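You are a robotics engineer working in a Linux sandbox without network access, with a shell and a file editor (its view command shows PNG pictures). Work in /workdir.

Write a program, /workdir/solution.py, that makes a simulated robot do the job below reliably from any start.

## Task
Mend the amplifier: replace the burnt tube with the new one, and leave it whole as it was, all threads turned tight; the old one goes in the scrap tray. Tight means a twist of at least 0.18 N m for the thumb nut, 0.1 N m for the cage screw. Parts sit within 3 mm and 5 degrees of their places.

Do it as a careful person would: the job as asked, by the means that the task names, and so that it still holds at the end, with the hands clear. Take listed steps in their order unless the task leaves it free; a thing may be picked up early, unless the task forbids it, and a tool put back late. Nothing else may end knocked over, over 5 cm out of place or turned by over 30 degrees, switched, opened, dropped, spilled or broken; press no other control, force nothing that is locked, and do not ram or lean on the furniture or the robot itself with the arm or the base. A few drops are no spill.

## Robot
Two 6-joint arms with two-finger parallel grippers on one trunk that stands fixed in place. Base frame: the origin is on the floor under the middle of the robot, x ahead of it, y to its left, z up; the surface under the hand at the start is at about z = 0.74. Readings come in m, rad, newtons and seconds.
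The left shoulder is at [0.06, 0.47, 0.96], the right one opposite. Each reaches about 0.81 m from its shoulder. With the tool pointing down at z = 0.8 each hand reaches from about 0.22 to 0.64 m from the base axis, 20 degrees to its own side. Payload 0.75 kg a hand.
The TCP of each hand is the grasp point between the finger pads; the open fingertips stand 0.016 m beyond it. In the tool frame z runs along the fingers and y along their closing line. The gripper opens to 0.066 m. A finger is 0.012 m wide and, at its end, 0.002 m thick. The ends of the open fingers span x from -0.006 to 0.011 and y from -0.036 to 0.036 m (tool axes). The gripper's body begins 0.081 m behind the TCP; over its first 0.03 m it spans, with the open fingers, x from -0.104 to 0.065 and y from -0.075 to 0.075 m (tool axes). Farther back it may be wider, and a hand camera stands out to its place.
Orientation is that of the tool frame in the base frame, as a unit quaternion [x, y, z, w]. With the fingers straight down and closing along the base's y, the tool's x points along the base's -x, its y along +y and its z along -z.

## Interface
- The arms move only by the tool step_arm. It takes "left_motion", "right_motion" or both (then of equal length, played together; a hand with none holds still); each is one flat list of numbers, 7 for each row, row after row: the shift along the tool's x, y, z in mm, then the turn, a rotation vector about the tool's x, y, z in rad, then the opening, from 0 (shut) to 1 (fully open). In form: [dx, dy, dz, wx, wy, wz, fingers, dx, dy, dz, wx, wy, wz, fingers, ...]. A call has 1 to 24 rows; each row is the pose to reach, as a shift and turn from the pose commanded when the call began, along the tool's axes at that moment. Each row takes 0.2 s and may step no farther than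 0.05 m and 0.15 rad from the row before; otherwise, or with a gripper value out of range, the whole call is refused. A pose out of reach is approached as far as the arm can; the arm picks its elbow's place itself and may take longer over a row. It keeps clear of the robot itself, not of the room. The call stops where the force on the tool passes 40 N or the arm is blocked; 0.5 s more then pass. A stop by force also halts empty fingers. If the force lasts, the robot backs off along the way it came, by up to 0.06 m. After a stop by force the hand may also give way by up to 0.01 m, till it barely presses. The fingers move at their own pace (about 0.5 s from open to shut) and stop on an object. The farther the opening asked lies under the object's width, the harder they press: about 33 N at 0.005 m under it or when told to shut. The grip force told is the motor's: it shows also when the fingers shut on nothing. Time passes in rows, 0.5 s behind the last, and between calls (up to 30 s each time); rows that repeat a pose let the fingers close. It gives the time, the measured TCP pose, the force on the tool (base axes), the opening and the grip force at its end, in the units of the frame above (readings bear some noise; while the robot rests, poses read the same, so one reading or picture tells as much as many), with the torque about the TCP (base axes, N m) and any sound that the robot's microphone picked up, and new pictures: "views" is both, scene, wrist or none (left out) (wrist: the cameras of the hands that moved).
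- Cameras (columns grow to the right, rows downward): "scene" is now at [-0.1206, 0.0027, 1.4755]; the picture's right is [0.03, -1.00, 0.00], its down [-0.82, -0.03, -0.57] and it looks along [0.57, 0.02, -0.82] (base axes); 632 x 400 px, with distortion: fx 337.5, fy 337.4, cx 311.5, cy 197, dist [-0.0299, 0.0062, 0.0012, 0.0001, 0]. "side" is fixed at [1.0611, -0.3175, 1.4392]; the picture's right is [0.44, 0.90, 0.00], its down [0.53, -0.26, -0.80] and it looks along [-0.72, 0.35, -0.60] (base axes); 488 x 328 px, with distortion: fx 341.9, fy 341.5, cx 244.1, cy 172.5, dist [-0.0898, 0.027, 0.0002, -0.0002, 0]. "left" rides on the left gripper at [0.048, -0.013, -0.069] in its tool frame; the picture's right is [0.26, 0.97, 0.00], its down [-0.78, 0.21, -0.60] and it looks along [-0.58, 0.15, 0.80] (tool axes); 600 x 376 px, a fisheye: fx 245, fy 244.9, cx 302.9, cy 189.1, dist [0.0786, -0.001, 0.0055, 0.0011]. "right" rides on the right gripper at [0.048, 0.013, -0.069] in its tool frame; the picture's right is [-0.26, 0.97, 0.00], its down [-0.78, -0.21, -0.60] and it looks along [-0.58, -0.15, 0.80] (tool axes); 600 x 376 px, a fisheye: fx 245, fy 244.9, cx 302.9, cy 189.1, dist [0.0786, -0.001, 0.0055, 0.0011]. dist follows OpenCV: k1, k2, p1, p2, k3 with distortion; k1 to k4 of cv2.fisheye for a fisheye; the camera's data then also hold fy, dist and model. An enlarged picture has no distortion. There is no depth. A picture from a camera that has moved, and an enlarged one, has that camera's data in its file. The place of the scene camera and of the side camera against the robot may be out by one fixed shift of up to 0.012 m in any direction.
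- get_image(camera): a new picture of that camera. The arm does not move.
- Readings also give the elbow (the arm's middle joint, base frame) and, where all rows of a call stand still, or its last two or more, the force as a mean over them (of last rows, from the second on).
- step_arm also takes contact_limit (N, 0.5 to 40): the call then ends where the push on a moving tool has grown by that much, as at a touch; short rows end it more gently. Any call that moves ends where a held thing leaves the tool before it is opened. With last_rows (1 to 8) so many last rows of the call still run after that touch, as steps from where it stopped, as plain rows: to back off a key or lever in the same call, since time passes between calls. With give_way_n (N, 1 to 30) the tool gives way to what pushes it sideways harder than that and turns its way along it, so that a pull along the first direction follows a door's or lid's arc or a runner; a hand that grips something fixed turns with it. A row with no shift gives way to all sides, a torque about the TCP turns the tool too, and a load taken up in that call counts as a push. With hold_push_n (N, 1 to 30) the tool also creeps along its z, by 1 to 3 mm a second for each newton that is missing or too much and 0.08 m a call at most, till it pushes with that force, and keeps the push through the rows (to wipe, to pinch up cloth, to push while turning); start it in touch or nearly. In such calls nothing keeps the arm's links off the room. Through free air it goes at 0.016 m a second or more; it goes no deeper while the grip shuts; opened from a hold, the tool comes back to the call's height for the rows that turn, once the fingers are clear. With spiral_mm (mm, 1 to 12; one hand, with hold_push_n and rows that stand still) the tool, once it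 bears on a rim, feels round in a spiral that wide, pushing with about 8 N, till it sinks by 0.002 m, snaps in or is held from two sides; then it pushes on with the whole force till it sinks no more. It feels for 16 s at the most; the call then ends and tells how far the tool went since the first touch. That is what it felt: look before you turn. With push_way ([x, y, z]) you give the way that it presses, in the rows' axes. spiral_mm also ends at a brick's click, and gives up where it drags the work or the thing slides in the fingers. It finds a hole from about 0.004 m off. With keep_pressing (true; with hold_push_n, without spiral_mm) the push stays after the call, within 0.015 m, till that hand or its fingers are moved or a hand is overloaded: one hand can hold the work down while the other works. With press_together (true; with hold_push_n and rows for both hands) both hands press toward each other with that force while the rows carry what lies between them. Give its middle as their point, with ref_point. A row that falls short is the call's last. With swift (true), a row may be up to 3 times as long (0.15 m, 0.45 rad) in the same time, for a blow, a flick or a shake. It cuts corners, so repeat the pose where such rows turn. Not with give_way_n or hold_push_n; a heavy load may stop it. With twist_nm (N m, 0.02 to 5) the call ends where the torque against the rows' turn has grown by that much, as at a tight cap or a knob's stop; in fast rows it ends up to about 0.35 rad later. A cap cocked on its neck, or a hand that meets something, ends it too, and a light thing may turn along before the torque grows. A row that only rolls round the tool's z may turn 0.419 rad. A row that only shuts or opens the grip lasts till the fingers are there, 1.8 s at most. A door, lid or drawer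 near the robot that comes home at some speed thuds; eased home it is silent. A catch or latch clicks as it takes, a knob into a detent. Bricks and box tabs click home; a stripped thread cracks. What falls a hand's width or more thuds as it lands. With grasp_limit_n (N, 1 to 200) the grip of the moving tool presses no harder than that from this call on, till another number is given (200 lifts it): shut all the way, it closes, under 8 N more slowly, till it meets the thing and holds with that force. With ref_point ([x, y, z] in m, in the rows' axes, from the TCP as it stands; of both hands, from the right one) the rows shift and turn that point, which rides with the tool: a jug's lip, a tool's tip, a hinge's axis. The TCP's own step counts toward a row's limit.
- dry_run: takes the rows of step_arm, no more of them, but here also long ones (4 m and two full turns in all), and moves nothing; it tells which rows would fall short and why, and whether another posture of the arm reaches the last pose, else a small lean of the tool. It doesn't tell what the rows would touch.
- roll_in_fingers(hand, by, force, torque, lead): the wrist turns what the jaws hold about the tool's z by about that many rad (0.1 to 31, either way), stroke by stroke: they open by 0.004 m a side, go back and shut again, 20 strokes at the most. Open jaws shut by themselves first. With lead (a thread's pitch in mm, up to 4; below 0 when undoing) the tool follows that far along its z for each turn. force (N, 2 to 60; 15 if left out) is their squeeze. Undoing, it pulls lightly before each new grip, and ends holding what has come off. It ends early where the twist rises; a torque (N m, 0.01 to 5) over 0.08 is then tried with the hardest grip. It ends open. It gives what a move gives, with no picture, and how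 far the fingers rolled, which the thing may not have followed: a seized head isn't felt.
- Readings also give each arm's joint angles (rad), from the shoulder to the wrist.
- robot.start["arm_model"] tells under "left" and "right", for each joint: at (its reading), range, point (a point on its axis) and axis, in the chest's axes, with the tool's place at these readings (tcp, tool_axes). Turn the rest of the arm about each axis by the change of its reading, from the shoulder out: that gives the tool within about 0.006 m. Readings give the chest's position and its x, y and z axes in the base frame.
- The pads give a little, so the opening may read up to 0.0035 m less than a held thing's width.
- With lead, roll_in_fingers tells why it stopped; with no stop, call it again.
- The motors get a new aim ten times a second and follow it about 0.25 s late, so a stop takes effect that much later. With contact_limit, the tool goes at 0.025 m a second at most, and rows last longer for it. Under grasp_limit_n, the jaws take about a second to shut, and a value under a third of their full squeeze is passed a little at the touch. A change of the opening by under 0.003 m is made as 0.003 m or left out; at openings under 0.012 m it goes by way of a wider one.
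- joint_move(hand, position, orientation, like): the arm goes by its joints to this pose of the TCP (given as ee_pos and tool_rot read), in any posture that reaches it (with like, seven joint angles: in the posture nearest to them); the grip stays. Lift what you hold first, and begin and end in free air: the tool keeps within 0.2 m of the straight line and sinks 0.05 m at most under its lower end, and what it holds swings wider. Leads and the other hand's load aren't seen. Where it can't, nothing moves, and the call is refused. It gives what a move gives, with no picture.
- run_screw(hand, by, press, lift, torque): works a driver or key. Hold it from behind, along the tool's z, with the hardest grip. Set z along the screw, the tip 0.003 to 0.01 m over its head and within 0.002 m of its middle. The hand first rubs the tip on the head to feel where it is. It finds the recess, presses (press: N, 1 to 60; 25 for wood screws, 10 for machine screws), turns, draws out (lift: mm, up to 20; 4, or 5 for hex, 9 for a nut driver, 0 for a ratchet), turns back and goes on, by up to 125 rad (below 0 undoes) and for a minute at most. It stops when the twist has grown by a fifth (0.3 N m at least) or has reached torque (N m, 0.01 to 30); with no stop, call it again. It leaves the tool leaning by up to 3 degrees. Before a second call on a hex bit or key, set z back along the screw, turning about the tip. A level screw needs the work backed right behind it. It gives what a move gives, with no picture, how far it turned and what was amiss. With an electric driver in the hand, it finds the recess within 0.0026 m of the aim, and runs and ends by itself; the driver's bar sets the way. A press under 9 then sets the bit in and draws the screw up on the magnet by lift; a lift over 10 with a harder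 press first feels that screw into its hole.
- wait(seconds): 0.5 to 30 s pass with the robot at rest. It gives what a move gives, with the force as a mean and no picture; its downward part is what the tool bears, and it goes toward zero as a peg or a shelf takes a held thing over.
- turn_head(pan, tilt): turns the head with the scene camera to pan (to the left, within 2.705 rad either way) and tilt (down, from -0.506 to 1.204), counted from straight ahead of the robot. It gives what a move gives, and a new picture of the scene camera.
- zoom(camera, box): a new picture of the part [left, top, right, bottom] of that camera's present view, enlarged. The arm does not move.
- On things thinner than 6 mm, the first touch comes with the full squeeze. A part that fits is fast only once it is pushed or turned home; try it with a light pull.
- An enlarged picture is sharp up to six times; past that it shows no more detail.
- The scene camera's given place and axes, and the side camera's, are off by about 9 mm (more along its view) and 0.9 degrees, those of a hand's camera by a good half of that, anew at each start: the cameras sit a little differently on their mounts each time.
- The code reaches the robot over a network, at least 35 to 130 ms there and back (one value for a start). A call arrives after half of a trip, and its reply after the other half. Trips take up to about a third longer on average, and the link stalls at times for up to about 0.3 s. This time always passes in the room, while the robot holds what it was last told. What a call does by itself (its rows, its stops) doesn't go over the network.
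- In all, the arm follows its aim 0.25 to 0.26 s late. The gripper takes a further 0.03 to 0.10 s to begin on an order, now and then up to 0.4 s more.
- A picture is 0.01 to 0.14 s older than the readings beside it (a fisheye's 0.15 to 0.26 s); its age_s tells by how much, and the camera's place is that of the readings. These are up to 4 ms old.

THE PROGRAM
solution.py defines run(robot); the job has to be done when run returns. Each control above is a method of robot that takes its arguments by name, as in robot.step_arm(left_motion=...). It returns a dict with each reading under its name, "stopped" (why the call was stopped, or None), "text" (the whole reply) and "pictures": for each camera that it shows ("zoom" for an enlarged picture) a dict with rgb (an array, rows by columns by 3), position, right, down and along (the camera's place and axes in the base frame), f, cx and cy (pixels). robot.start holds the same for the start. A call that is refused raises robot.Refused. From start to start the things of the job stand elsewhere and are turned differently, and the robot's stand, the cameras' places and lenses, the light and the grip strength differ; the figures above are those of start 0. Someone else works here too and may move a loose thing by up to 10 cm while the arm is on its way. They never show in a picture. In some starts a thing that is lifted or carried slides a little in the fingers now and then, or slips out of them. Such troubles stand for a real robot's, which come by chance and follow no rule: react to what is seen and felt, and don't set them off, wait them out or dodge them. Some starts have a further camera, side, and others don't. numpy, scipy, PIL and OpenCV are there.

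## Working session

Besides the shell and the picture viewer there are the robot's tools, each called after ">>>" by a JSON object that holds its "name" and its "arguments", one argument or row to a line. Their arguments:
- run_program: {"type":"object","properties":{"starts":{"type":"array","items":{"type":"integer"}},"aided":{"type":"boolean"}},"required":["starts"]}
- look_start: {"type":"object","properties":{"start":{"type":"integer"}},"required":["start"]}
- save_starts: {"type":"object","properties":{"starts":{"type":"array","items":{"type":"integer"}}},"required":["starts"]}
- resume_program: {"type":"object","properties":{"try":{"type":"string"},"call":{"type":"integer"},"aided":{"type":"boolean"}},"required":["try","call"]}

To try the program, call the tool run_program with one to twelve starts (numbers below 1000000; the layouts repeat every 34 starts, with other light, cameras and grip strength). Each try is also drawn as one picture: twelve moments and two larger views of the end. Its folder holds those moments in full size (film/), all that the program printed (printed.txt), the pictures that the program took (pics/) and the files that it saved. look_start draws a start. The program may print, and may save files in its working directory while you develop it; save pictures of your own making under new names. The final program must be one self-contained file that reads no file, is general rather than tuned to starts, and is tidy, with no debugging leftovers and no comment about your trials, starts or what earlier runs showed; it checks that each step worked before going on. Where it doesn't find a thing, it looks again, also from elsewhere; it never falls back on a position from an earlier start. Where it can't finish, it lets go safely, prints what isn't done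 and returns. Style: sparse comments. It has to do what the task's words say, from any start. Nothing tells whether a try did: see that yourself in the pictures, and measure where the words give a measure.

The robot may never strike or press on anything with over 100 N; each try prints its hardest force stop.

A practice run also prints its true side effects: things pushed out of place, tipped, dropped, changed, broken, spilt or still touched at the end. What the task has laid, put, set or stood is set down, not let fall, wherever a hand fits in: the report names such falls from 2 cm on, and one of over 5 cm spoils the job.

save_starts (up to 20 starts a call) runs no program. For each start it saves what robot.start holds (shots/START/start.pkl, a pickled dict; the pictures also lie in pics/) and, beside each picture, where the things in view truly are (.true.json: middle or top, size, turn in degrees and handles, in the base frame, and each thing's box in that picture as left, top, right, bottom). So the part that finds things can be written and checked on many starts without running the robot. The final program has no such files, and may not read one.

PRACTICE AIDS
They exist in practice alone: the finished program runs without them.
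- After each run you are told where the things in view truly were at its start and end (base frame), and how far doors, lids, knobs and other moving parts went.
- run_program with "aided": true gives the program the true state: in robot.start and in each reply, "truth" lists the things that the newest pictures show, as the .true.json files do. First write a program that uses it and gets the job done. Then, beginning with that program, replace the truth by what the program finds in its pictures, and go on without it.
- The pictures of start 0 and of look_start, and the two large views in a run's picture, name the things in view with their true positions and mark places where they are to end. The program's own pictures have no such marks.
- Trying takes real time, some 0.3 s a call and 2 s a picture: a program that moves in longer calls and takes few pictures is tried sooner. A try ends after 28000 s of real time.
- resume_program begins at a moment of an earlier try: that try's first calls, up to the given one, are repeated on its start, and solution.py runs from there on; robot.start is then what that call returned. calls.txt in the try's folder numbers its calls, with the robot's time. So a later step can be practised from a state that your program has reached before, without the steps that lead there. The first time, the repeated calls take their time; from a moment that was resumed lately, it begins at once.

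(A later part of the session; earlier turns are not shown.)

```bash
cd /workdir; cat src/f_thread.py src/e_find.py src/d_parts.py
```

```text
# ---------------------------------------------------------------- threads

TURNS = 6
PITCH = 1 * MM
STROKE = 2.9


class Thread:
    """A screw or nut that one hand turns with its fingers; the seat is the middle of its underside when tight."""

    def __init__(self, arm, seat, width, height, rise=0.0):
        self.arm, self.seat, self.width, self.height, self.rise = arm, seat.copy(), width, height, rise
        self.opening = width + 0.008
        # A tall part bears more lean, which keeps the arm away from full stretch.
        self.upright = arm.leaned(frame(DOWN, seat + Z * 0.004 + TIPS), 0.28 + 20 * height)[:3, :3]
        self.slope = norm(self.upright[:2, 2])
        # The fingers keep off what lies under a tall part, lest they drag it round.
        self.free = max(0, height - 4 * MM) * (0.2 + 0.8 * self.slope)

    def pose(self, roll, tips):
        """The hand about the part, with its fingertips at a height over the seat."""
        pivot = min(self.rise + self.height / 2, tips + 8 * MM)
        axis = frame(self.upright, self.seat + Z * pivot) @ shift(0, 0, pivot - tips - TIP)
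        return self.arm.rolled(axis, roll) @ shift(-0.8 * MM, 0, 0)

    def lowest(self, pose):
        corners = [(x, s * (self.opening / 2 + 0.002), TIP) for x in finger_section(TIP, 0)[:2] for s in (1, -1)]
        return apply(pose, corners)[:, 2].min()

    def level_roll(self, wanted):
        """A roll near the wanted one; a leaning hand grips with both fingers at one height."""
        if self.slope < 0.06:
            return wanted
        rolls = np.arange(-STROKE, STROKE + 0.05, 0.1)
        return min(rolls, key=lambda r: abs(self.pose(r, 0)[2, 1]) + 0.03 * abs(r - wanted))

    def feel_seat(self):
        arm, pose = self.arm, self.pose(self.level_roll(self.arm.q[5]), 0)
        arm.set_grip(self.opening)
        arm.hover(pose, 8 * MM + self.rise)
        if arm.lower(pose, 7 * MM) < -4.5 * MM:
            raise Trouble('nothing is under the fingers')
        self.seat[2] = self.lowest(arm.pose)

    def stand_up(self, roll):
        """Close the fingers bit by bit round a screw that leans in its hole, which tips it in."""
        arm = self.arm
        pose = self.pose(roll, 0.0025 + 0.015 * abs(self.pose(roll, 0)[2, 1])) @ shift(-1.5 * MM, 0, 0)
        arm.set_grip(0.036)
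        arm.hover(pose, 0.012, within=1.5 * MM)
        arm.lower(pose)
        for width in np.linspace(0.028, self.width + 0.002, 5):
            arm.set_grip(width)
        arm.let_go(0.036, 0.016)

    def take(self, roll, clear=0.0):
        """Let go, turn the open hand to a roll and grip again, so far clear of the seat."""
        arm, roll, clear = self.arm, self.level_roll(roll), clear + self.free
        spare = 0.3 * (self.rise + self.height - self.free - 4 * MM)
        low = max(clear + 0.3 * MM + spare, self.slope * (0.003 + spare))
        for attempt in range(16):
            if arm.grip == 0:
                arm.set_grip(self.opening)
            miss = arm.place(self.pose(roll, low))
            slack = attempt * 0.06 * MM
            if clear and self.lowest(arm.pose) - self.seat[2] < 0.2 * MM and miss[2] > 0.5 * MM:
                arm.bias[2] += 0.4 * MM
            if norm(miss[:2]) < 1.3 * MM + slack and -0.8 * MM - spare - slack < miss[2] < (0.6 * MM + spare + slack if clear else 1):
                arm.set_grip(0)
                if arm.holds(self.width):
                    return
        raise Trouble('the fingers do not get hold of a threaded part')

    def turn(self, way, most=2 * STROKE, **options):
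        """One stroke, tightening if way is 1; tells the turns made."""
        arm, spin = self.arm, way * self.arm.chain.spin
        self.take(-spin * STROKE, PITCH * (way > 0))
        begin = arm.q[5]
        # A leaning grip wobbles, and the head creeps out of the fingers the farther it is turned.
        room = self.rise - PITCH * (way > 0) + self.height - self.free - 1.2 * MM - self.slope * (self.width + MM)
        angle = np.clip(room / (0.22 * self.width * self.slope + 1e-9), 1.3, min(STROKE - spin * begin, most))
        arm.roll(begin + spin * angle, **options)
        turns = max(0, abs(arm.q[5] - begin) - (0 if arm.holds(self.width) else 0.6)) / (2 * np.pi)
        self.rise = float(np.clip(self.rise - way * turns * PITCH, 0, TURNS * PITCH))
        return turns

    def undo(self, turns):
        for _ in range(30):
            turns -= self.turn(-1, 2 * np.pi * turns)
            if turns < 0.05:
                return
        raise Trouble('a thread does not come undone')

    def twist(self, angle, step, **options):
        """A short tightening turn with the deepest grip; tells whether it was stopped."""
        arm, spin = self.arm, self.arm.chain.spin
        self.take(float(np.clip(arm.q[5], -1.2, 1.2)))
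        arm.roll(arm.aim[5] + spin * angle, step, **options)
        return 'torque' in arm.cell.cut

    def do_up(self, torque):
        """Turn the part down till it resists with a torque, then as tight as the fingers can."""
        turns = 0.0
        # The wrist's torque cannot be told in a far leaning hand, so there the turns are counted.
        while self.slope < 0.12 or turns < TURNS + 2:
            if turns > 2.5 * TURNS:
                raise Trouble('a thread does not come tight')
            turns += max(0.1, self.turn(1, twist_nm=0.085))
            if self.arm.cell.cut and self.rise < 1.5 * MM:
                self.rise = 0.0
                self.twist(1.0, 0.2)
                if self.twist(0.6, 0.08, twist_nm=torque):
                    break
        for _ in range(3):
            self.twist(0.7, 0.2)


# ---------------------------------------------------------------- maps of level planes

class Plan:
    """A square grid over a part of the table; rows run along x."""

    def __init__(self, xs, ys, pitch):
        self.origin, self.pitch = np.array([xs[0], ys[0]]), pitch
        self.xy = np.stack(np.meshgrid(np.arange(*xs, pitch), np.arange(*ys, pitch), indexing='ij'), -1)

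    def points(self, z):
        return np.dstack([self.xy, np.full(self.xy.shape[:2], z)])

    def paint(self, view, z, farthest=0.6):
        """The log colours that a view gives the plane at a height; NaN where it shows nothing."""
        points = self.points(z)
        uv, way = view.project(points), view.eye - points
        shown = view.inside(uv, 4) & (norm(way) < farthest) & (unit(way)[..., 2] > 0.45) & (view.sample(view.fingers, uv) == 0)
        colours = np.log(view.sample(view.rgb, uv).astype(np.float32) + 14)
        return np.where(shown[..., None], colours, np.float32('nan'))

    def at(self, image, points):
        index = (np.asarray(points)[..., :2] - self.origin) / self.pitch
        return ndimage.map_coordinates(image, np.moveaxis(index, -1, 0), order=1, mode='nearest')


def middle(stack, share=0.5):
    """A quantile over the first axis that leaves out NaN."""
    count = np.isfinite(stack).sum(0)
    return np.take_along_axis(np.sort(stack, 0), (share * np.maximum(count - 1, 0) + 0.5).astype(int)[None], 0)[0]


def find_cage(views, height, xs=(0.1, 0.72), ys=(-0.4, 0.62)):
    """The cage, by two light screw heads on a dark strap at a height; its y points away from the robot."""
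    plan = Plan(xs, ys, 0.002)
    round_it = [(np.round(4.2 * np.cos(a)).astype(int), np.round(4.2 * np.sin(a)).astype(int)) for a in np.arange(8) * np.pi / 4]
    greys = np.stack([plan.paint(view, height + 0.003, 0.45 if view.tool is not None else 1.0).mean(-1) for view in views])
    dots = [cv2.blur(g, (3, 3)) - np.max([np.roll(g, step, (0, 1)) for step in round_it], 0) for g in np.nan_to_num(greys, nan=9.0)]
    dots = np.where(np.isfinite(greys), np.clip(dots, 0, 0.3), np.nan)
    dot = np.nansum(dots, 0) / (np.isfinite(dots).sum(0) + 2)
    grey = np.nan_to_num(middle(greys), nan=5.0)
    peaks = np.argwhere(dot == ndimage.maximum_filter(dot, 9))
    peaks = peaks[np.argsort(-dot[tuple(peaks.T)])[:40]]
    best, pose = 0.0, None
    for i, a in enumerate(peaks):
        for b in peaks[:i]:
            A, B = plan.xy[tuple(a)], plan.xy[tuple(b)]
            strap = plan.at(grey, A + np.r_[0.07:0.25:0.02, 0.75:0.94:0.02][:, None] * (B - A))
            score = np.sqrt(dot[tuple(a)] * dot[tuple(b)]) / (1 + (strap.std() / 0.15) ** 2)
            if abs(norm(B - A) - 2 * SCREW_SPAN) < 0.007 + 0.008 * (len(views) == 1) and strap.mean() < np.median(grey) - 0.2 and score > best:
                best, pose = score, flat_pose(*(A + B) / 2, height, heading(B - A))
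    if pose is not None and pose[:2, 1] @ pose[:2, 3] < 0:
        pose = pose @ frame(rot(Z * np.pi))
    return pose, best


def screw_heads(cage, view, reach=3.5):
    """Where the heads that lie on the cage's strap are, and the merits of their fits."""
    poses, merits = zip(*(fit(head_shape, cage @ post, [view], (reach, reach, 0), grain=0.4) for post in POSTS))
    return np.array(poses)[:, :3, 3], merits


def tipped(before, after):
    """Whether a screw's head looks changed between two pairs of view and place; its recess, which spins, is left out."""
    grid = np.stack(np.meshgrid(*[np.arange(-10, 10.1, 0.25)] * 2, 3), -1)[:, :, 0] * MM
    old, new = (np.log(view.sample(view.grey, view.project(head + grid)) + 14) for view, head in (before, after))
    rim = np.float32(np.abs(norm(grid[..., :2]) - 5.05 * MM) < 1.85 * MM)
    return cv2.matchTemplate(new, old[12:-12, 12:-12], cv2.TM_CCOEFF_NORMED, mask=rim[12:-12, 12:-12].copy()).max() < 0.9


def seated_cage(view):
    """The cage on the amplifier in one picture of its front, or None; the span of its screw heads tells the depth."""
    pose = find_cage([view], STRAP)[0]
    if pose is None:
        return None
    for reach in (8, 3.5):
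        heads = screw_heads(pose, view, reach)[0]
        heads = view.eye + (heads - view.eye) * 2 * SCREW_SPAN / norm(heads[1] - heads[0])
        pose = flat_pose(*heads.mean(0), heading(heads[1] - heads[0]))
    pose = fit(cage_face_shape, pose, [view], (2.5, 4, 4), (1.5, 1, 1), 0.4)[0]
    return pose if min(screw_heads(pose, view)[1]) > 0.5 else None


def held_cage(guess, view):
    """The cage near a guess in a picture of its front, and how well its screw heads agree.

    Bars and rims repeat, so the bright heads tell which is which.
    """
    found = []
    for step in (0, 1, -1, 2, -2, 3, -3):
        pose = fit(cage_frame_shape, guess @ shift(0, 0, step * 0.008), [view], (14, 0, 6), (0, 6, 0), 0.7)[0]
        pose = fit(cage_face_shape, pose, [view], (BARS / 2, 0, 2), (0, 1, 0), 0.6)[0]
        found += [(sum(screw_heads(M, view)[1]), M) for M in (pose @ shift(k * BARS * MM, 0, 0) for k in range(-2, 3))]
        merit, best = max(found, key=lambda pair: pair[0] - 6 * norm((pair[1] - guess)[:3, 3]))
        if merit > 1.15:
            break
    return fit(cage_face_shape, best, [view], (2, 0, 2), (0.6, 1, 1), 0.4)[0], merit


class Table(Plan):
    """Brightness, redness and yellowness of a level plane in one camera, each against the bare table."""

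    def __init__(self, views, amp, z=TABLE, tint=None):
        super().__init__((0.1, 0.76), (-0.66, 0.78), 0.003)
        self.z = z
        u, v, _ = np.moveaxis(apply(inv(amp), self.points(z)), -1, 0)
        out = np.maximum(np.abs(u) - 0.14, np.abs(v - 0.036) - 0.095)
        self.amp = out < 0.004
        band = (out > 0.02) & (out < 0.3) & (v < 0.13) & (self.xy[..., 0] > 0.2)
        mix = np.array([[1 / 3, 1, 0], [1 / 3, -1, 1], [1 / 3, 0, -1]], np.float32)
        maps = np.stack([self.paint(view, z) @ mix for view in views])
        self.tint = np.nanmedian(maps[:, band, 1:], (0, 1)) if tint is None else tint
        maps[..., 1:] -= self.tint
        for colours in maps:
            plain = band & (norm(colours[..., 1:]) < 0.06)
            colours[..., 0] -= np.median(colours[plain, 0]) if plain.sum() > 200 else np.nan
        self.bright, self.red, self.yellow = np.moveaxis(middle(maps), -1, 0)

    @cached_property
    def tray(self):
        """The yellow tray with what lies in it."""
        return ndimage.binary_closing(ndimage.binary_opening(self.yellow > 0.4), np.ones((3, 3)), 8)

    @cached_property
    def room(self):
        """How far each spot is from the nearest one that is not bare table."""
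        bare = (np.abs(self.bright + 0.07) < 0.37) & (self.red + self.yellow > -0.15) & (np.maximum(self.red, self.yellow) < 0.13)
        return ndimage.distance_transform_edt(np.pad(ndimage.median_filter(bare, 5) & ~self.amp, 1))[1:-1, 1:-1] * self.pitch

    def free_spots(self, length, width, yaws, margin, step=5):
        """Poses at which an oblong (mm) lies on bare table, and the room that is left round it."""
        cover = np.stack(np.meshgrid(np.linspace(-length, length, 11), np.linspace(-width, width, 5), 0), -1).reshape(-1, 3) * MM / 2
        middles = self.points(self.z)[::step, ::step][self.room[::step, ::step] > width * MM / 2 + margin]
        for yaw in yaws:
            rooms = self.at(self.room, middles[:, None] + cover @ rot(Z * yaw).T).min(1)
            yield from ((flat_pose(*p, yaw), room) for p, room in zip(middles, rooms) if room > margin)

    def oblongs(self, inner, outer, length, width, count=4):
        """Where an oblong (mm) covers most of one map while a band round it covers most of another."""
        reach = int((np.hypot(length, width) / 2 + 14) * MM / self.pitch)
        grid = np.stack(np.mgrid[-reach:reach + 1, -reach:reach + 1], -1) * self.pitch / MM
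        yaws, scores = np.arange(0, np.pi, np.pi / 36), []
        for yaw in yaws:
            out = np.max(np.abs(grid @ rot(Z * yaw)[:2, :2]) - [length / 2, width / 2], -1)
            scores.append(np.prod([cv2.filter2D(image.astype(np.float32), -1, part / part.sum(), borderType=cv2.BORDER_CONSTANT)
                                   for image, part in ((inner, out <= 0), (outer, (out > 5) & (out < 14)))], 0))
        score, yaw, found = np.max(scores, 0), yaws[np.argmax(scores, 0)], []
        while len(found) < count and score.max() > 0.2:
            best = np.unravel_index(score.argmax(), score.shape)
            found.append(flat_pose(*self.xy[best], self.z, yaw[best]))
            score[norm(self.xy - self.xy[best]) < 0.4 * length * MM + 0.01] = 0
        return found


def sight(shape, pose, views, reach, top, grain=0.2):
    """Where a round part is: it is fitted in each view alone, and the rays through its top are crossed."""
    for within in (reach, 1.5):
        fits = [fit(shape, pose, [view], (within, within, 0), grain=grain) for view in views]
        merit = min(merit for _, merit in fits)
        eyes = np.array([view.eye for view in views])
        rays = unit(np.array([apply(M, Z * top * MM) for M, _ in fits]) - eyes)
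        point = meet(eyes, rays)
        pose = moved(pose, point - apply(pose, Z * top * MM))
    return pose, merit * (norm(np.cross(point - eyes, rays)).max() < 2 * MM)


def facing(views, point, count):
    """The nearest views that show a point."""
    shown = [v for v in views if v.inside(v.project(point), 30) and not v.hides(point[None])[0]]
    return sorted(shown, key=lambda v: norm(v.eye - point))[:count]


def find_leaflet(views, amp):
    """Steps of boxes round the leaflet, if there is one."""
    guess = amp @ shift(0, 0.205, TABLE - STRAP)
    near = [view for own in views for view in facing(own, guess[:3, 3], 4)]
    fits = [fit(leaflet_shape, guess @ shift(x, 0, 0), near, (55, 55, 0), (0, 0, 14), 2.0) for x in (-0.1, 0, 0.1) if near]
    foot, merit = max(fits, key=lambda found: found[1], default=(None, 0.0))
    return [box(foot, (424, 200 - 45 * k, 90 * (k + 1)), (0, 100 + 22.5 * k, 45 * (k + 1))) for k in range(3) if merit > 0.3]


def find_tube(table, views, allowed):
    """A dark grey tube that lies on the table or stands in the block, and the merit of its fit."""
    dark = np.nan_to_num(-table.bright - 3 * (table.red + table.yellow), nan=1).clip(0, 1)
    wide = ndimage.minimum_filter(ndimage.uniform_filter(dark * ~table.amp, 3) > 0.5, 19)
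    wide = ndimage.maximum_filter(wide, 21) | ndimage.binary_dilation(table.amp, iterations=4)
    guesses = [(M @ frame(rot(Z * turn) @ rot(Y * 1.66)) @ shift(0, 0, -0.033), (5, 8, 14), (18, 6, 0))
               for M in table.oblongs(dark * (allowed & ~wide), np.where(wide, 0.6, 1 - dark), 72, 22) for turn in (0, np.pi)]
    guesses += [(moved(M, Z * 0.004), (10, 10, 3), (0, 0, 0))
                for M in table.oblongs(table.yellow < 0.06, (table.yellow > 0.08) & (table.bright > 0), 24, 24, 2)]
    fits = [fit(tube_shape, fit(tube_shape, M, near, *limits, 1.4)[0], near, *np.multiply(limits, 0.6), 0.7)
            for M, *limits in guesses if len(near := facing(views, M[:3, 3], 4)) > 1]
    # The screwdriver's handle is grey as well, but has orange ends.
    orange = lambda M: (table.at(np.nan_to_num(table.red), apply(M, np.outer(np.linspace(-0.012, 0.078, 30), Z))) > 0.3).sum() > 1
    return max((found for found in fits if not orange(found[0])), key=lambda found: found[1], default=(None, 0.0))


def find_tray(table, views):
    """The middle of the yellow tray's rim, and the merit of its fit."""
    yellow = table.yellow > 0.4
    fits = [fit(tray_shape, M, near, (14, 14, 0), (0, 0, 8), 0.7)
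            for M in table.oblongs(yellow, ~yellow, 110, 140, 2) if (near := facing(views, M[:3, 3], 5))]
    return max(fits, key=lambda found: found[1], default=(None, 0.0))


# ---------------------------------------------------------------- the parts

TABLE = 0.74
STRAP = 0.92
SCREW_SPAN = 0.108
BARS = 11.3  # mm between the cage's bars

# Places in the amplifier's axes: the origin is on the cage's strap, x runs to the right and y to the back.
POSTS = [shift(side * SCREW_SPAN, 0, 0) for side in (-1, 1)]
STUD = shift(-0.024, 0, -0.035)
SOCKETS = [shift(x, 0, -0.108) for x in (-0.06, 0.012)]


def screw_shape(eye):
    """A screw's head, with its underside at z = 0."""
    return np.vstack([ring(4.1, 4.0), ring(5.5, 2.6, LIGHT, facing=eye)])


def head_shape(eye):
    """The bright top of a screw's head, from afar."""
    return ring(5, 3, LIGHT)


def cage_shape(eye):
    """The top of the cage, with the strap at z = 0."""
    return np.vstack([edge((side * 45, s * 12, 0), (side * 124, s * 12, 0), count=18) for s in (1, -1) for side in (1, -1)]
                     + [oblong(252, 100, -2, count=30), oblong(77, 13, 29, count=12)]
                     + [ring(4.6, 3.5, LIGHT, (side * 108, 0), count=16) for side in (1, -1)])


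def cage_face(eye):
    """Axes (along, out, up) and sizes of the cage's front or right end, whichever faces the eye."""
    return (np.array([Y, X, Z]), 51, 126) if eye[0] > -eye[1] else (np.array([X, -Y, Z]), 126, 51)


def cage_frame_shape(eye):
    """The rims and corners of a face of the cage, and its top."""
    axes, half, out = cage_face(eye)
    rims = [edge((4 - half, y, z) @ axes, (half - 4, y, z) @ axes, s * Z, DARK, 30) for y, z, s in ((out, -10, -1), (out, -124, -1), (out - 3, -112, 1))]
    corners = [edge((s * (half - 0.5), out - 1, -4) @ axes, (s * (half - 0.5), out - 1, -122) @ axes, s * axes[0], DARK, 24) for s in (1, -1)]
    strap = [edge((side * 55, s * 12, 0), (side * 124, s * 12, 0)) for s in (1, -1) for side in (1, -1)]
    top = [edge((-120, s * 51, -2), (120, s * 51, -2), count=24) for s in (1, -1) if half < out]
    return np.vstack(rims + corners + strap + top)


def cage_face_shape(eye):
    axes, half, out = cage_face(eye)
    last = 9 if half > out else 3.5
    bars = [edge((x + s, out - 1.5, -16) @ axes, (x + s, out - 1.5, -104) @ axes, s * axes[0], DARK, 7)
            for x in np.arange(-last, last + 1) * BARS for s in (1, -1)]
    return np.vstack([cage_frame_shape(eye), *bars])


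def nut_shape(eye):
    """The thumb nut, with its underside at z = 0."""
    return np.vstack([ring(13.3, 16, count=48), ring(3.3, 16, count=20)])


def bar_shape(eye):
    """The retainer bar, with its top at z = 0."""
    return np.vstack([oblong(106, 36, 0, RED, count=22), ring(11, 0, -RED, (36, 0)), ring(11, 0, -RED, (-36, 0)), ring(3, 0, -RED, count=14)])


def tube_shape(eye):
    """A tube along z, with the underside of its base at z = 0."""
    return np.vstack([walls(16.5, 1, 17, eye, DARK, 12), walls(13, 24, 61, eye, count=5), dome(13, 61, eye),
                      ring(16.5, 0, facing=None if eye[2] < 0 else eye), ring(16.5, 18, facing=eye)])


def tube_foot_shape(eye):
    """The part of a tube that shows while its top is gripped."""
    return np.vstack([walls(16.5, 1, 17, eye, DARK, 14), walls(13, 22, 42, eye, count=14), walls(4, -13, -7, eye, DARK, 5),
                      ring(16.5, 0, DARK, facing=eye, count=44), ring(13, 18, facing=eye, count=36)])


def tube_key_shape(eye):
    """The base of a plugged tube, with the white key line on its front."""
    line = [edge((s * 1.6, -16.6, 2), (s * 1.6, -16.6, 16), s * X, LIGHT, 12) for s in (1, -1)]
    return np.vstack([walls(16.5, 2, 16, eye, DARK, 10), ring(16.5, 0, DARK, facing=eye, count=44), *line])


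def tray_shape(eye):
    """The rim of the scrap tray."""
    return np.vstack([oblong(110, 140, 0, YELLOW, count=18), oblong(104, 134, 0, count=8)])


def leaflet_shape(eye):
    """The lower part of the leaflet that leans behind the amplifier, with the middle of its foot at the origin."""
    sides = [edge((s * 210, 0, 0), (s * 210, 90, 178), s * X, LIGHT, 16) for s in (1, -1)]
    return np.vstack([edge((-205, 0, 0), (205, 0, 0), -Y, LIGHT, 32), *sides])


def amp_boxes(amp):
    return [box(amp, (280, 190, 56), (0, 36, -152)), box(amp, (250, 72, 80), (0, 90, -84)),
            box(amp, (10, 10, 104), (-24, 0, -72)), box(amp, (34, 34, 84), (66, 0, -82)),
            *[box(amp @ post, (14, 14, 122), (0, 0, -63)) for post in POSTS]]


@dataclass(frozen=True)
class Part:
    """A part that is taken off and parked."""
    name: str
    shape: object
    size: tuple       # mm
    origin: float     # height of its origin over its foot
    grip: float       # width between the fingers
    margin: float     # bare table wanted round it
    distance: float   # distance wanted from other things
    merit: float      # the least merit of a true fit

    def boxes(self, pose):
        return [box(pose, self.size, (0, 0, self.size[2] / 2 - self.origin / MM))]


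CAGE = Part('cage', cage_shape, (252, 102, 154), 0.124, 0.014, 0.045, 0.22, 0.33)
NUT = Part('thumb nut', nut_shape, (27, 27, 16), 0.0, 0.027, 0.05, 0.09, 0.42)
BAR = Part('retainer bar', bar_shape, (106, 36, 12), 0.012, 0.037, 0.04, 0.08, 0.27)
```

```bash
cd /workdir; cat src/b_arm.py; cat dev/drv.py; cat dev/lg.sh; cp -r src old/src_081
```

```text
# ---------------------------------------------------------------- arms

JOINTS = [0, 1, 3, 4, 5, 6]
BAND = np.array([2.2, 15.5, 6.5, 2.0, 3.0, 2.5]) * MM       # half the dead band of each joint, rad
STIFFNESS = np.array([52.0, 125.0, 220.0, 20.0, 55.0, 10.0])  # N m per rad


class Chain:
    """Kinematics of one arm."""

    def __init__(self, start, side):
        model = start['arm_model'][side]
        chest = frame(np.array(start['chest axes']).T, start['chest position'])
        self.zero = np.array(model['at'])[JOINTS]
        self.points = apply(chest, np.array(model['point'])[JOINTS])
        self.axes = unit(np.array(model['axis'])[JOINTS] @ chest[:3, :3].T)
        self.tool = chest @ frame(square_up(np.array(model['tool_axes']).T), model['tcp'])
        self.low, self.high = np.array(model['range'])[JOINTS].T
        upper, fore = self.points[2] - self.points[1], self.points[4] - self.points[2]
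        self.straight = self.zero[2] - swing(upper, fore) @ self.axes[2]
        self.spin = np.sign(self.axes[5] @ self.tool[:3, 2])

    def links(self, q):
        M, points, axes = np.eye(4), [], []
        for point, axis, turn in zip(self.points, self.axes, q - self.zero):
            points.append(apply(M, point))
            axes.append(M[:3, :3] @ axis)
            M = M @ about(point, axis * turn)
        return M @ self.tool, np.array(points), np.array(axes)

    def forward(self, q):
        return self.links(q)[0]

    def jacobian(self, q):
        M, points, axes = self.links(q)
        return M, np.vstack([np.cross(axes, M[:3, 3] - points).T, axes.T])

    def solve(self, pose, q):
        q = np.array(q, float)
        for _ in range(40):
            M, J = self.jacobian(q)
            error = gap(M, pose)
            if np.abs(error).max() < 1e-6:
                return q
            step = np.linalg.solve(J.T @ J + 1e-6 * np.eye(6), J.T @ error)
            q += step / max(1, np.abs(step).max() / 0.3)
            q[2] = max(q[2], self.straight + 0.02)
        return None

    def guess(self, pose):
        """Joints for a pose, elbow up and wrist bent down; None if out of reach."""
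        _, points, _ = self.links(self.zero)
        wrist = apply(pose, apply(inv(self.tool), points[4]))
        q = np.array([self.zero[0], 0.3, 1.2, 0.0, 1.4, 0.0])
        q[0] += wrap(heading(wrist - points[1]) - heading(points[4] - points[1])) * self.axes[0, 2]
        M = self.forward(q)
        tilt = rot(swing(M[:3, 2], pose[:3, 2])) @ M[:3, :3]
        q[5] = rotvec(pose[:3, :3] @ tilt.T) @ pose[:3, 2] * self.spin
        q = self.solve(pose, q)
        if q is not None:
            q[5] = wrap(q[5])
        return q

    def margin(self, q):
        if q is None:
            return -1.0
        return min((q - self.low).min(), (self.high - q).min(), q[2] - self.straight - 0.12, q[4] - 0.2)


class Arm:
    """One arm. Joint values are those that are read; poses are true ones."""

    def __init__(self, cell, side):
        self.cell, self.side = cell, side
        self.sign = 1 if side == 'left' else -1
        self.chain = Chain(cell.robot.start, side)
        self.errors = np.zeros(12)
        self.grip, self.held = 1.0, None
        self.load, self.bias, self.miss, self.lead = np.zeros(3), np.zeros(3), np.zeros(3), np.zeros(6)
        self.read(cell.robot.start)
        self.aim, self.adrift = self.q.copy(), True
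        self.lens = View(cell.robot.start['pictures'][side])
        self.eye = inv(self.chain.tool) @ self.lens.told

    def read(self, reply):
        get = lambda name: np.array(reply[f'{self.side}_{name}'], float)
        q = get('joint angles')[JOINTS]
        M, J = self.chain.jacobian(q)
        told = frame(Rotation.from_quat(get('tool_rot')).as_matrix(), get('ee_pos'))
        weight = np.array([1 / 0.0001] * 3 + [1 / 0.0007] * 3)
        A = np.vstack([J * weight[:, None], np.eye(6) / 0.0008])
        self.q = q + np.linalg.lstsq(A, np.r_[gap(M, told) * weight, np.zeros(6)], rcond=None)[0]
        self.width, self.squeeze = float(get('gripper_width')), float(get('grip_force'))
        self.force, self.moment = get('ft_force'), get('moment')

    def pose_at(self, q):
        return self.chain.forward(q + self.errors[:6])

    @property
    def pose(self):
        return self.pose_at(self.q)

    @property
    def mount(self):
        return self.eye @ frame(rot(self.errors[9:]), self.errors[6:9])

    def camera_pose(self, view):
        correction = self.pose_at(view.joints) @ inv(self.chain.forward(view.joints))
        return correction @ view.told @ frame(rot(self.errors[9:]), self.errors[6:9])

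    def joints_for(self, pose, near=None):
        q = self.chain.guess(pose) if near is None else self.chain.solve(pose, near + self.errors[:6])
        return None if q is None else q - self.errors[:6]

    def reaches(self, pose, margin=0.1):
        return self.chain.margin(self.joints_for(pose)) > margin

    def bend(self, pose):
        """How far the elbow is from straight at a pose."""
        q = self.joints_for(pose)
        return 0.0 if q is None else q[2] - self.chain.straight

    def allowed(self, pose):
        """Whether the robot lets the hand down to a pose, or would meet itself there."""
        high, low = (self.joints_for(M) for M in (self.raised(pose, 0.15), moved(pose, (-0.004, 0, -0.008))))
        if high is None or low is None:
            return False
        path = [*np.linspace(self.aim, high, 9)[1:], *np.linspace(high, low, 4)[1:]]
        rows = np.reshape(self.rows(path, 0.8), (-1, 7))
        for before, row in zip(rows, rows[1:]):
            row[3:6] = min(row[3:6], row[3:6] - 2 * np.pi * unit(row[3:6]), key=lambda turn: norm(turn - before[3:6]))
        return 'would meet' not in self.cell.call('dry_run', **{f'{self.side}_motion': rows.ravel().tolist()})['text']

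    def leaned(self, pose, bend=0.36):
        """The pose, leaning about its fingertips as little as brings it into reach."""
        tips = apply(pose, TIPS)
        away = np.cross(-Z, unit((tips - self.chain.points[1]) * [1, 1, 0]))
        works = lambda lean: self.bend(about(tips, away * lean) @ pose) > bend
        low, high = 0.0, 0.0 if works(0) else 1.0
        while high - low > 0.003:
            low, high = (low, (low + high) / 2) if works((low + high) / 2) else ((low + high) / 2, high)
        return about(tips, away * high) @ pose

    def raised(self, pose, height):
        return self.leaned(moved(pose, Z * height), 0.22)

    def over(self, tips, roll):
        """An upright hand with its fingertips at a point and its last joint at roll."""
        return self.rolled(self.leaned(frame(DOWN, tips + TIPS), 0.55), roll)

    def rolled(self, pose, roll):
        """The pose turned about its z so that the last joint stands at roll."""
        q = self.joints_for(pose)
        if q is None:
            raise Trouble(f'the {self.side} hand cannot reach {pose[:3, 3].round(3)}')
        return self.pose_at(np.r_[q[:5], roll])

    def rolling(self, aim, to, step=0.41):
        return [np.r_[aim[:5], t] for t in np.linspace(aim[5], to, int(abs(to - aim[5]) / step) + 2)[1:]]

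    def three_rolls(self):
        """Rolls that show a thing from all sides, the nearest first."""
        return np.array([2.1, 0, -2.1]) * (1 if self.q[5] > 0 else -1)

    def roll(self, to, step=0.41, **options):
        self.cell.play({self: self.rolling(self.aim, to, step)}, **options)

    def rows(self, aims, grips):
        back, out = inv(self.chain.forward(self.aim)), []
        for q, grip in zip(aims, np.broadcast_to(grips, len(aims))):
            M = back @ self.chain.forward(q)
            out += [*(M[:3, 3] / MM), *rotvec(M[:3, :3]), grip]
        return [float(v) for v in out]

    def sag(self, q, load=None, point=(0, 0, 0)):
        """How far the aim lies off the joints at rest while the tool exerts a force."""
        M, points, axes = self.chain.links(q + self.errors[:6])
        hand = (points[4] + M[:3, 3]) / 2
        lever = lambda j, at: np.cross(at - points[j], -Z) @ axes[j]
        sag = -np.array([0, 0.033 * (lever(1, points[2]) + lever(1, hand)), 0.02 * lever(2, hand),
                         0.06 * lever(3, hand), 0.03 * lever(4, hand), 0])
        load = self.load if load is None else self.load + load
        return sag + np.cross(axes, apply(M, point) - points) @ load / STIFFNESS

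    def led(self, path):
        """Aims that lead the joints along a path through their friction."""
        aims, last, lead = [], self.q, np.clip(self.aim - self.q - self.sag(self.q), -BAND, BAND)
        for q in path:
            lead = np.clip(lead + 4 * (q - last), -BAND, BAND)
            aims.append(q + self.sag(q) + lead)
            last = q
        return aims

    def need(self, pose):
        q = self.joints_for(pose)
        if self.chain.margin(q) < 0:
            raise Trouble(f'the {self.side} hand cannot reach {pose[:3, 3].round(3)}')
        return q

    def above(self, pose, height, point=TIPS):
        """The pose with a point of the tool raised, leaning a little so that shoulder and elbow both rise."""
        q, goal = self.need(pose), apply(pose, point) + Z * height
        tangent = unit(np.cross(Z, goal - self.chain.points[1]))
        axes = np.array([Z, np.cross(tangent, Z)])
        q[2] = max(q[2] - 1.5 * height, min(q[2], self.chain.straight + 0.2))
        for _ in range(4):
            M, J = self.chain.jacobian(q + self.errors[:6])
            J[:3] += np.cross(J[3:].T, M[:3, :3] @ point).T
            error = np.r_[goal - apply(M, point), axes @ gap(M, pose)[3:]]
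            q[[0, 1, 3, 4, 5]] += np.linalg.solve(np.vstack([J[:3], axes @ J[3:]])[:, [0, 1, 3, 4, 5]], error)
        return self.pose_at(q)

    def aim_for(self, pose):
        q = self.need(moved(pose, self.bias))
        return q + self.sag(q) + self.lead

    def place(self, pose, point=TIPS, height=0.014):
        """Come down to a pose from a little way up, each joint from a fixed side, and learn from the miss."""
        if self.adrift:
            self.go(self.above(self.pose, height, point))
            self.cell.anchor(self, self.q + self.sag(self.q))
        run = self.need(self.above(pose, height, point)) - self.need(pose)
        J = self.chain.jacobian(self.q)[1]
        run[[0, 3]] += np.where(np.abs(run[[0, 3]]) < 0.004, [0.005, -0.005 * np.sign(J[:3, 0] @ J[:3, 3])], 0)
        self.lead = np.clip(-4 * run, -BAND, BAND)
        goal = self.aim_for(pose)
        start = goal + run - 2 * self.lead
        path = self.between(self.aim, np.r_[start[:5], self.aim[5]])
        path += [path[-1]] + self.rolling(path[-1], start[5])
        self.drive(path + self.between(start, goal, 0.02), hold=1)
        miss = apply(pose, point) - apply(self.pose, point)
        if not self.adrift:
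            gain = np.interp(np.abs(miss), [0.5 * MM, 2 * MM], [0.4, 0.9]) * np.where(miss * self.miss < -4 * MM ** 2, 0.55, 1)
            self.bias, self.miss = np.clip(self.bias + gain * miss, -0.015, 0.015), miss
        return miss

    def hover(self, pose, height=0.0, point=TIPS, within=0.9 * MM, upright=0.6):
        """Place the hand till the miss is small; upright is the weight of a miss in height."""
        last = 0.0
        for _ in range(7):
            miss = self.place(self.above(pose, height, point), point)
            rests = max(miss[2], last) < -MM and abs(miss[2] - last) < 0.3 * MM
            if rests or norm(miss * [1, 1, upright]) < within:
                return
            last = miss[2]

    def lower(self, pose, beyond=0.0, point=TIPS, step=3 * MM):
        """Go on down from a hover, aiming beyond a pose; tells how far above the pose the hand has stayed."""
        self.drive(self.between(self.aim, self.aim_for(self.above(pose, -beyond, point)), step), hold=1)
        return self.height(point) - apply(pose, point)[2]

    def feel_in(self, force=8):
        """Press down and feel round in a spiral till the held thing sinks."""
        self.cell.play({self: [self.aim] * 2}, hold_push_n=force, spiral_mm=4, push_way=(-self.pose[2, :3]).tolist())
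        self.aim, self.adrift = self.q.copy(), True

    def height(self, point=TIPS):
        return apply(self.pose, point)[2]

    def bear(self, force, point=TIPS):
        """The aim at which the hand stays where it is and pushes down with a force (up, below zero)."""
        way = -np.sign(self.chain.jacobian(self.q)[1][2]) * [0, 1, 1, 0, 0, 0]
        return self.q + self.sag(self.q, -Z * force, point) + way * BAND * np.clip(force / 2, -1, 1)

    def push(self, force, point=TIPS, hold=0):
        self.cell.play({self: self.between(self.aim, self.bear(force, point), 0.008, 0.04)}, hold=hold)

    def route(self, *poses, step=0.03, turn=0.12):
        path, last = [], self.q
        for pose in poses:
            q = self.need(pose)
            path += self.between(last, q, step, turn)
            last = q
        path = self.led(path)
        return self.between(self.aim, path[0], 0.035, 0.13) + path[1:]

    def drive(self, path, hold=0):
        """Play aims that have to be followed to their end."""
        for _ in range(5):
            row = self.cell.play({self: path}, hold)
            if not self.cell.cut:
                return
            # Near full stretch the joints' friction alone can read as a blow.
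            if self.q[2] - self.chain.straight > 0.75:
                break
            rest = path[min(row, len(path)) - 1:]
            path = self.between(self.aim, rest[0]) + rest[1:]
        raise Trouble(self.cell.cut)

    def go(self, *poses, step=0.03, hold=0):
        self.drive(self.route(*poses, step=step), hold)

    def travel(self, pose, over, step=0.03, hold=0):
        """Up, across with the fingertips no lower than over, and down."""
        stops = [self.raised(M, over - apply(M, TIPS)[2]) for M in (self.pose, pose) if apply(M, TIPS)[2] < over - 0.003]
        if self.adrift:
            if self.height() < over - 0.003:
                self.go(stops.pop(0), step=step)
            self.cell.anchor(self, self.q + self.sag(self.q))
        if norm((pose - self.pose)[:3, 3]) > 0.1:
            self.bias = np.zeros(3)
        self.go(*stops, pose, step=step, hold=hold)

    def set_grip(self, width):
        self.grip = float(np.clip(width / OPEN, 0, 1))
        if width:
            self.load, self.held = np.zeros(3), None
        self.cell.play({self: [self.aim]})

    def let_go(self, opening, height=0.04):
        self.set_grip(opening)
        self.go(self.above(self.pose, height), step=0.012)

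    def holds(self, width):
        """Whether the fingers are shut on something of about that width."""
        return self.squeeze > 5 and width - 4 * MM < self.width < width + 2 * MM

    def between(self, a, b, step=0.03, turn=0.12):
        """Joint values along the straight line from joints a to joints b."""
        A, B = self.chain.forward(a), self.chain.forward(b)
        count = max(norm(B[:3, 3] - A[:3, 3]) / step, np.abs(b - a).max() / turn, 1)
        while True:
            path, last = [], A
            for t in np.linspace(0, 1, int(np.ceil(count)) + 1)[1:]:
                q = a + (b - a) * t
                line = frame(self.chain.forward(q)[:3, :3], A[:3, 3] + (B[:3, 3] - A[:3, 3]) * t)
                exact = self.chain.solve(line, q)
                path.append(exact if self.chain.margin(exact) > 0 else q)
            poses = [A] + [self.chain.forward(q) for q in path]
            steps = np.array([gap(P, Q) for P, Q in zip(poses, poses[1:])])
            if norm(steps[:, :3]).max() < 0.04 and norm(steps[:, 3:]).max() < 0.135:
                return path
            count *= 1.25


class Cell:
    """The robot: both arms and the head camera."""

    def __init__(self, robot):
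        self.robot, self.cut, self.snapped, self.fallen = robot, '', False, None
        self.arms = self.left, self.right = Arm(self, 'left'), Arm(self, 'right')
        self.head = View(robot.start['pictures']['scene'])

    def call(self, name, **arguments):
        reply = getattr(self.robot, name)(**arguments)
        if 'left_ee_pos' in reply:
            self.snapped |= any(line.startswith('heard') and 'snap' in line for line in reply['text'].splitlines())
            for arm in self.arms:
                arm.read(reply)
        return reply

    def play(self, paths, hold=0, **options):
        """Send joint aims to one or both arms; tells the number of the last row that was begun."""
        length = max(len(p) for p in paths.values()) + hold
        paths = {arm: list(p) + [p[-1]] * (length - len(p)) for arm, p in paths.items()}
        for i in range(0, length, 24):
            rows = {f'{arm.side}_motion': arm.rows(p[i:i + 24], arm.grip) for arm, p in paths.items()}
            reply = self.call('step_arm', **rows, **options)
            self.cut = (reply['stopped'] or 'out of reach' * ('out of reach' in reply['text'])).split(';')[0]
            for arm, p in paths.items():
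                arm.aim = arm.q.copy() if self.cut else p[i:i + 24][-1].copy()
                arm.adrift |= bool(self.cut)
            for arm in self.arms:
                if arm.held is not None and (arm.width < 0.004 or f'({arm.side} hand): the held thing left' in self.cut):
                    raise Lost(arm)
            if self.cut:
                return i + int(row[1] if (row := re.search(r'row (\d+)', self.cut)) else 1)
        return length

    def anchor(self, arm, q):
        """Give the arm an absolute aim, so that the aim is known again."""
        M = arm.chain.forward(q)
        self.call('joint_move', hand=arm.side, position=M[:3, 3].tolist(),
                  orientation=Rotation.from_matrix(M[:3, :3]).as_quat().tolist(), like=np.insert(q, 2, 0).tolist())
        arm.aim, arm.adrift = q.copy(), False

    def turn_head(self, left, downward):
        along = self.head.pose[:3, 2]
        self.head = View(self.call('turn_head', pan=float(heading(along) + left), tilt=float(downward - np.arcsin(along[2])))['pictures']['scene'])

    def look(self, arm):
        view = View(self.call('get_image', camera=arm.side)['pictures'][arm.side], arm)
        view.tube = arm.held
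        return view

    def zoom(self, arm, points, radius=0.0):
        """An enlarged picture, by a hand or else by the head, that holds balls of a radius round the points."""
        lens, eye, camera = (arm.lens, arm.pose @ arm.mount, arm.side) if arm else (self.head, self.head.pose, 'scene')
        points = np.atleast_2d(points)[:, None] + radius * np.vstack([eye[:3, :2].T, -eye[:3, :2].T])
        uv = lens.lens(apply(inv(eye), points.reshape(-1, 3)))
        low, high = np.clip(uv.min(0), 0, lens.size - 30), np.clip(uv.max(0), 30, lens.size)
        high = np.maximum(high, low + 30)
        reply = self.call('zoom', camera=camera, box=[int(v) for v in (*low, *high)])
        return View(reply['pictures']['zoom'], arm)
# development driver: logs, overlays, checkpoints
exec(open('/workdir/dev/env.py').read())
import traceback, inspect, io
class Bot:
    def __init__(s,robot): s.robot=robot; s.start=robot.start; s.Refused=robot.Refused; s.n=0; s.clock=robot.start['clock']; s.last=robot.start; s.job=None; s.truth={}
    def __getattr__(s,name):
        def f(**kw):
            r=getattr(s.robot,name)(**kw); s.n+=1; s.clock=r.get('clock',s.clock); s.last=r
            for t in r.get('truth') or []: s.truth.setdefault(t['name'],[]); s.truth[t['name']]=[x for x in s.truth[t['name']] if x[0]==s.n]+[(s.n,t)]
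            who=[f.function for f in inspect.stack(0)[2:8] if '/src/' in f.filename and f.function not in ('play','drive','call')][:3]
            if name=='step_arm':
                for a in s.job.cell.arms:
                    if a.side+'_motion' in kw:
                        a.read(r); LOG.write(f"{s.n} {s.clock:.1f} {a.side[0]} {'<'.join(who)} n={len(kw[a.side+'_motion'])//7} tip={(apply(a.pose,TIPS)*1000).round(1)} tilt={np.degrees(a.pose[:2,2]).round(1)} q6={a.q[5]:.3f} bend={a.q[2]-a.chain.straight:.2f} w={a.width*1000:.1f} sq={a.squeeze:.0f} F={a.force} {extra(r)}\n")
            else: LOG.write(f"{s.n} {s.clock:.1f} {name} {'<'.join(who)} {extra(r)[:200] if name not in ('zoom','get_image') else ''}\n")
            LOG.flush()
            return r
        return f
def note(*a):
    if a[0]=='TROUBLE':
        tb=traceback.extract_tb(a[1].__traceback__); a=(*a,type(a[1]).__name__,[f'{f.name}:{f.lineno}' for f in tb[1:]]); print('   at call',BOT.n,a[2:])
    LOG.write('# '+' '.join(str(x) for x in a)+'\n')
_fit=sol.fit; FITS=[]
def fit_logged(shape,pose,views,shifts,turns=(0,0,0),grain=0.2,**k):
    M,q=_fit(shape,pose,views,shifts,turns,grain,**k); g=gap(pose,M); name=getattr(shape,'__name__','shape'); i=len(FITS)
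    if name=='<lambda>' or (name=='head_shape' and shifts[0]<5): return M,q
    quiet=name in ('cage_frame_shape','cage_face_shape')
    if not quiet: note(f'fit{i} {name} v={len(views)} at {(M[:3,3]*1000).round(1)} moved {(g[:3]*1000).round(1)} {np.degrees(g[3:]).round(1)} merit {q:.2f}')
    for j,v in enumerate(views[:3]):
        try: cv2.imwrite(f'f/{i:03d}_{j}.jpg',draw(v,shape,M,300,label=f'{i} {name[:-6]} {q:.2f}'))
        except Exception as e: note('draw',e)
    for v in views:
        if not hasattr(v,'vid'): v.vid=len(SHOTS); keep(v.vid,v)
    FITS.append(dict(name=name,guess=pose,pose=M,merit=q,views=[v.vid for v in views],shifts=shifts,turns=turns,grain=grain))
    return M,q
_place=sol.Arm.place
def place_logged(self,*a,**k):
    m=_place(self,*a,**k); LOG.write(f'#   miss {(m*1000).round(1)} bias {(self.bias*1000).round(1)}\n'); return m
sol.Arm.place=place_logged
sol.fit=fit_logged; sol.note=note
def save(job,bot,name):
    class P(pickle.Pickler):
        def persistent_id(s,o): return 'bot' if o is bot else ('part:'+o.name if isinstance(o,sol.Part) else None)
    for vs in job.views.values():
        for v in vs: v.cache={}; v.__dict__.pop('fingers',None)
    with open(f'ck_{bot.clock:.1f}_{name}.pkl','wb') as f: P(f).dump(job)
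class OldPart: pass
def restore(bot):
    n=start_no(); fs=[f for f in sorted(_g.glob(f'/workdir/runs/*_start{n}/ck_*.pkl')) if abs(float(os.path.basename(f).split('_')[1])-bot.clock)<1.2]
    class U(pickle.Unpickler):
        def persistent_load(s,i): return bot if i=='bot' else next(p for p in vars(sol).values() if isinstance(p,sol.Part) and p.name==i[5:])
        def find_class(s,m,n): return OldPart if n=='Part' else super().find_class(m,n)
    job=U(open(fs[-1],'rb')).load(); print('restored',fs[-1])
    for vs in job.views.values():
        for v in vs: v.__dict__.pop('vid',None)
    parts={p.name:p for p in vars(sol).values() if isinstance(p,sol.Part)}
    job.parked={parts[p.name]:M for p,M in job.parked.items()}
    job.grips={parts[p.name]:M for p,M in getattr(job,'grips',{}).items()}
    job.homes={parts[p.name]:M for p,M in getattr(job,'homes',{}).items()}
    if not hasattr(job,'tables'): job.tables={a:sol.Table(job.views[a],job.amp[a]) for a in job.cell.arms}
    if not hasattr(job.cell,'head'): job.cell.head=View(pickle.load(open(f'/workdir/shots/{n}/start.pkl','rb'))['pictures']['scene'])
    if getattr(job,'leaflet',None) is None and job.amp: job.leaflet=sol.find_leaflet(job.views.values(),job.amp[job.left])
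    for t in job.threads.values(): t.free=max(0,t.height-0.004)*(0.2+0.8*t.slope)
    job.cell.__dict__.setdefault('snapped',False); job.__dict__.setdefault('tight',{})
    for a in job.cell.arms:
        if not hasattr(a,'held'): a.held=None
        a.__dict__.setdefault('miss',np.zeros(3))
        if not hasattr(a,'bias'): a.bias=np.zeros(3); a.lead=np.zeros(6)
    return job
def stages(robot,names,after=None):
    global LOG,BOT
    LOG=open('log.txt','w'); os.makedirs('f',exist_ok=True); bot=BOT=Bot(robot); t0=time.time()
    job=bot.job=restore(bot) if bot.clock>0 else sol.Job(bot)
    try:
        for name in names:
            label=name if isinstance(name,str) else name.__name__
            note('=====',label); getattr(job,name)() if isinstance(name,str) else name(job)
            job.cell.call('wait',seconds=0.5); save(job,bot,label); print(f'{label} ok t={bot.clock:.0f} n={bot.n} real={time.time()-t0:.0f}')
    except Exception as e:
        tb=traceback.extract_tb(e.__traceback__); print('FAILED',repr(e),f't={bot.clock:.0f} n={bot.n}',[f'{f.name}:{f.lineno}' for f in tb[1:]])
    finally:
        pickle.dump(SHOTS,open('shots.pkl','wb')); pickle.dump(FITS,open('fits.pkl','wb'))
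def snap(job,tag,point=None,radius=0.16,names=()):
    """scene-camera picture (enlarged round a point) and the truth of named things"""
    cell=job.cell; os.makedirs('s',exist_ok=True)
    if not hasattr(job,'scene'): job.scene=View(pickle.load(open(f'/workdir/shots/{start_no()%34}/start.pkl','rb'))['pictures']['scene'])
    lens=job.scene; uv=lens.project(np.array(point)+radius*np.vstack([lens.pose[:3,:2].T*[[1],[0.7]],-lens.pose[:3,:2].T*[[1],[0.7]]]))
    r=cell.call('zoom',camera='scene',box=[int(v) for v in (*uv.min(0).clip(0),*np.minimum(uv.max(0),lens.size))]); cv2.imwrite(f's/{tag}.jpg',(255*(r['pictures']['zoom']['rgb'][...,::-1]/255.)**0.7).astype(np.uint8))
    note('snap',tag,[(t['name'],t['centre'],t['yaw'],t['tilt']) for t in r.get('truth') or [] if t['name'] in names])
def hand(job,arm,tag,names=()):
    os.makedirs('s',exist_ok=True); r=job.cell.call('get_image',camera=arm.side); v=View(r['pictures'][arm.side],arm); keep(tag,v)
    cv2.imwrite(f's/{tag}.jpg',(255*(v.rgb[...,::-1]/255.)**0.7).astype(np.uint8))
    note('hand',tag,[(t['name'],t['centre'],t['yaw'],t['tilt']) for t in r.get('truth') or [] if t['name'] in names]); return v
NAMES=['cal','amp','u0','u1','cageoff','nutoff','baroff','which','scrap','new','baron','nuton','nuttight','cageon','d0','d1']
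def full(robot,until=None,start=None):
    """the solution's own step loop, with logs and checkpoints"""
    global LOG,BOT
    LOG=open('log.txt','w'); os.makedirs('f',exist_ok=True); bot=BOT=Bot(robot); t0=time.time()
    job=bot.job=restore(bot) if bot.clock>0 else sol.Job(bot); job.__dict__.setdefault('done',0); line=[]
    if 'part' not in job.__dict__:
        job.part=None; job.cell.fallen=None; job.done+=job.done>7
        for k in ('head_error','deck','burnt'): job.__dict__.setdefault(k,None)
    if start is not None: job.done=NAMES.index(start)
    if bot.clock>0:
        for a in job.cell.arms: a.read(robot.start)
    try:
        for k,(text,step) in enumerate(job.steps()):
            if k<job.done: continue
            note('=====',NAMES[k])
            if not job.attempt(text,step): print('GAVE UP at',NAMES[k]); break
            job.done=k+1; job.cell.call('wait',seconds=0.5); save(job,bot,NAMES[k]); line.append(f'{NAMES[k]}@{bot.n}')
            if NAMES[k] in SNAPS: snap(job,NAMES[k],job.amp[job.left][:3,3]-Z*0.07,0.17,SNAPS[NAMES[k]])
            if NAMES[k]==until: break
        if until is None: job.attempt('empty',job.empty_hands); job.attempt('clear',job.clear_hands)
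    except Exception as e:
        tb=traceback.extract_tb(e.__traceback__); print('FAILED',repr(e),[f'{f.name}:{f.lineno}' for f in tb[1:]])
        try:
            job.cell.call('wait',seconds=1.0); r=job.cell.call('get_image',camera='scene'); cv2.imwrite('fail.png',r['pictures']['scene']['rgb'][...,::-1])
        except Exception as e: print(e)
    finally:
        print(line[-1:],f't={bot.clock:.0f} n={bot.n} real={time.time()-t0:.0f} cpu={time.process_time():.0f}')
        pickle.dump(SHOTS,open('shots.pkl','wb')); pickle.dump(FITS,open('fits.pkl','wb'))
SNAPS={}
#!/bin/bash
# lg.sh run from to : compact log
awk -v a=$2 -v b=$3 '/^[0-9]/{n=$1} n>=a && n<=b' runs/$1/log.txt | sed -E 's/ sq=[0-9]+//; s/ +/ /g; s/\[ /[/g; s/ \]/]/g; s/<[a-z_]+<[a-z_]+ / /; s/ bend=[0-9.]+//; s/tip=//; s/tilt=//; s/^([0-9]+) [0-9.]+ /\1 /' | awk '/^# miss/{printf " %s", substr($0,3); next}{printf "\n%s", substr($0,1,170)}'; echo
```

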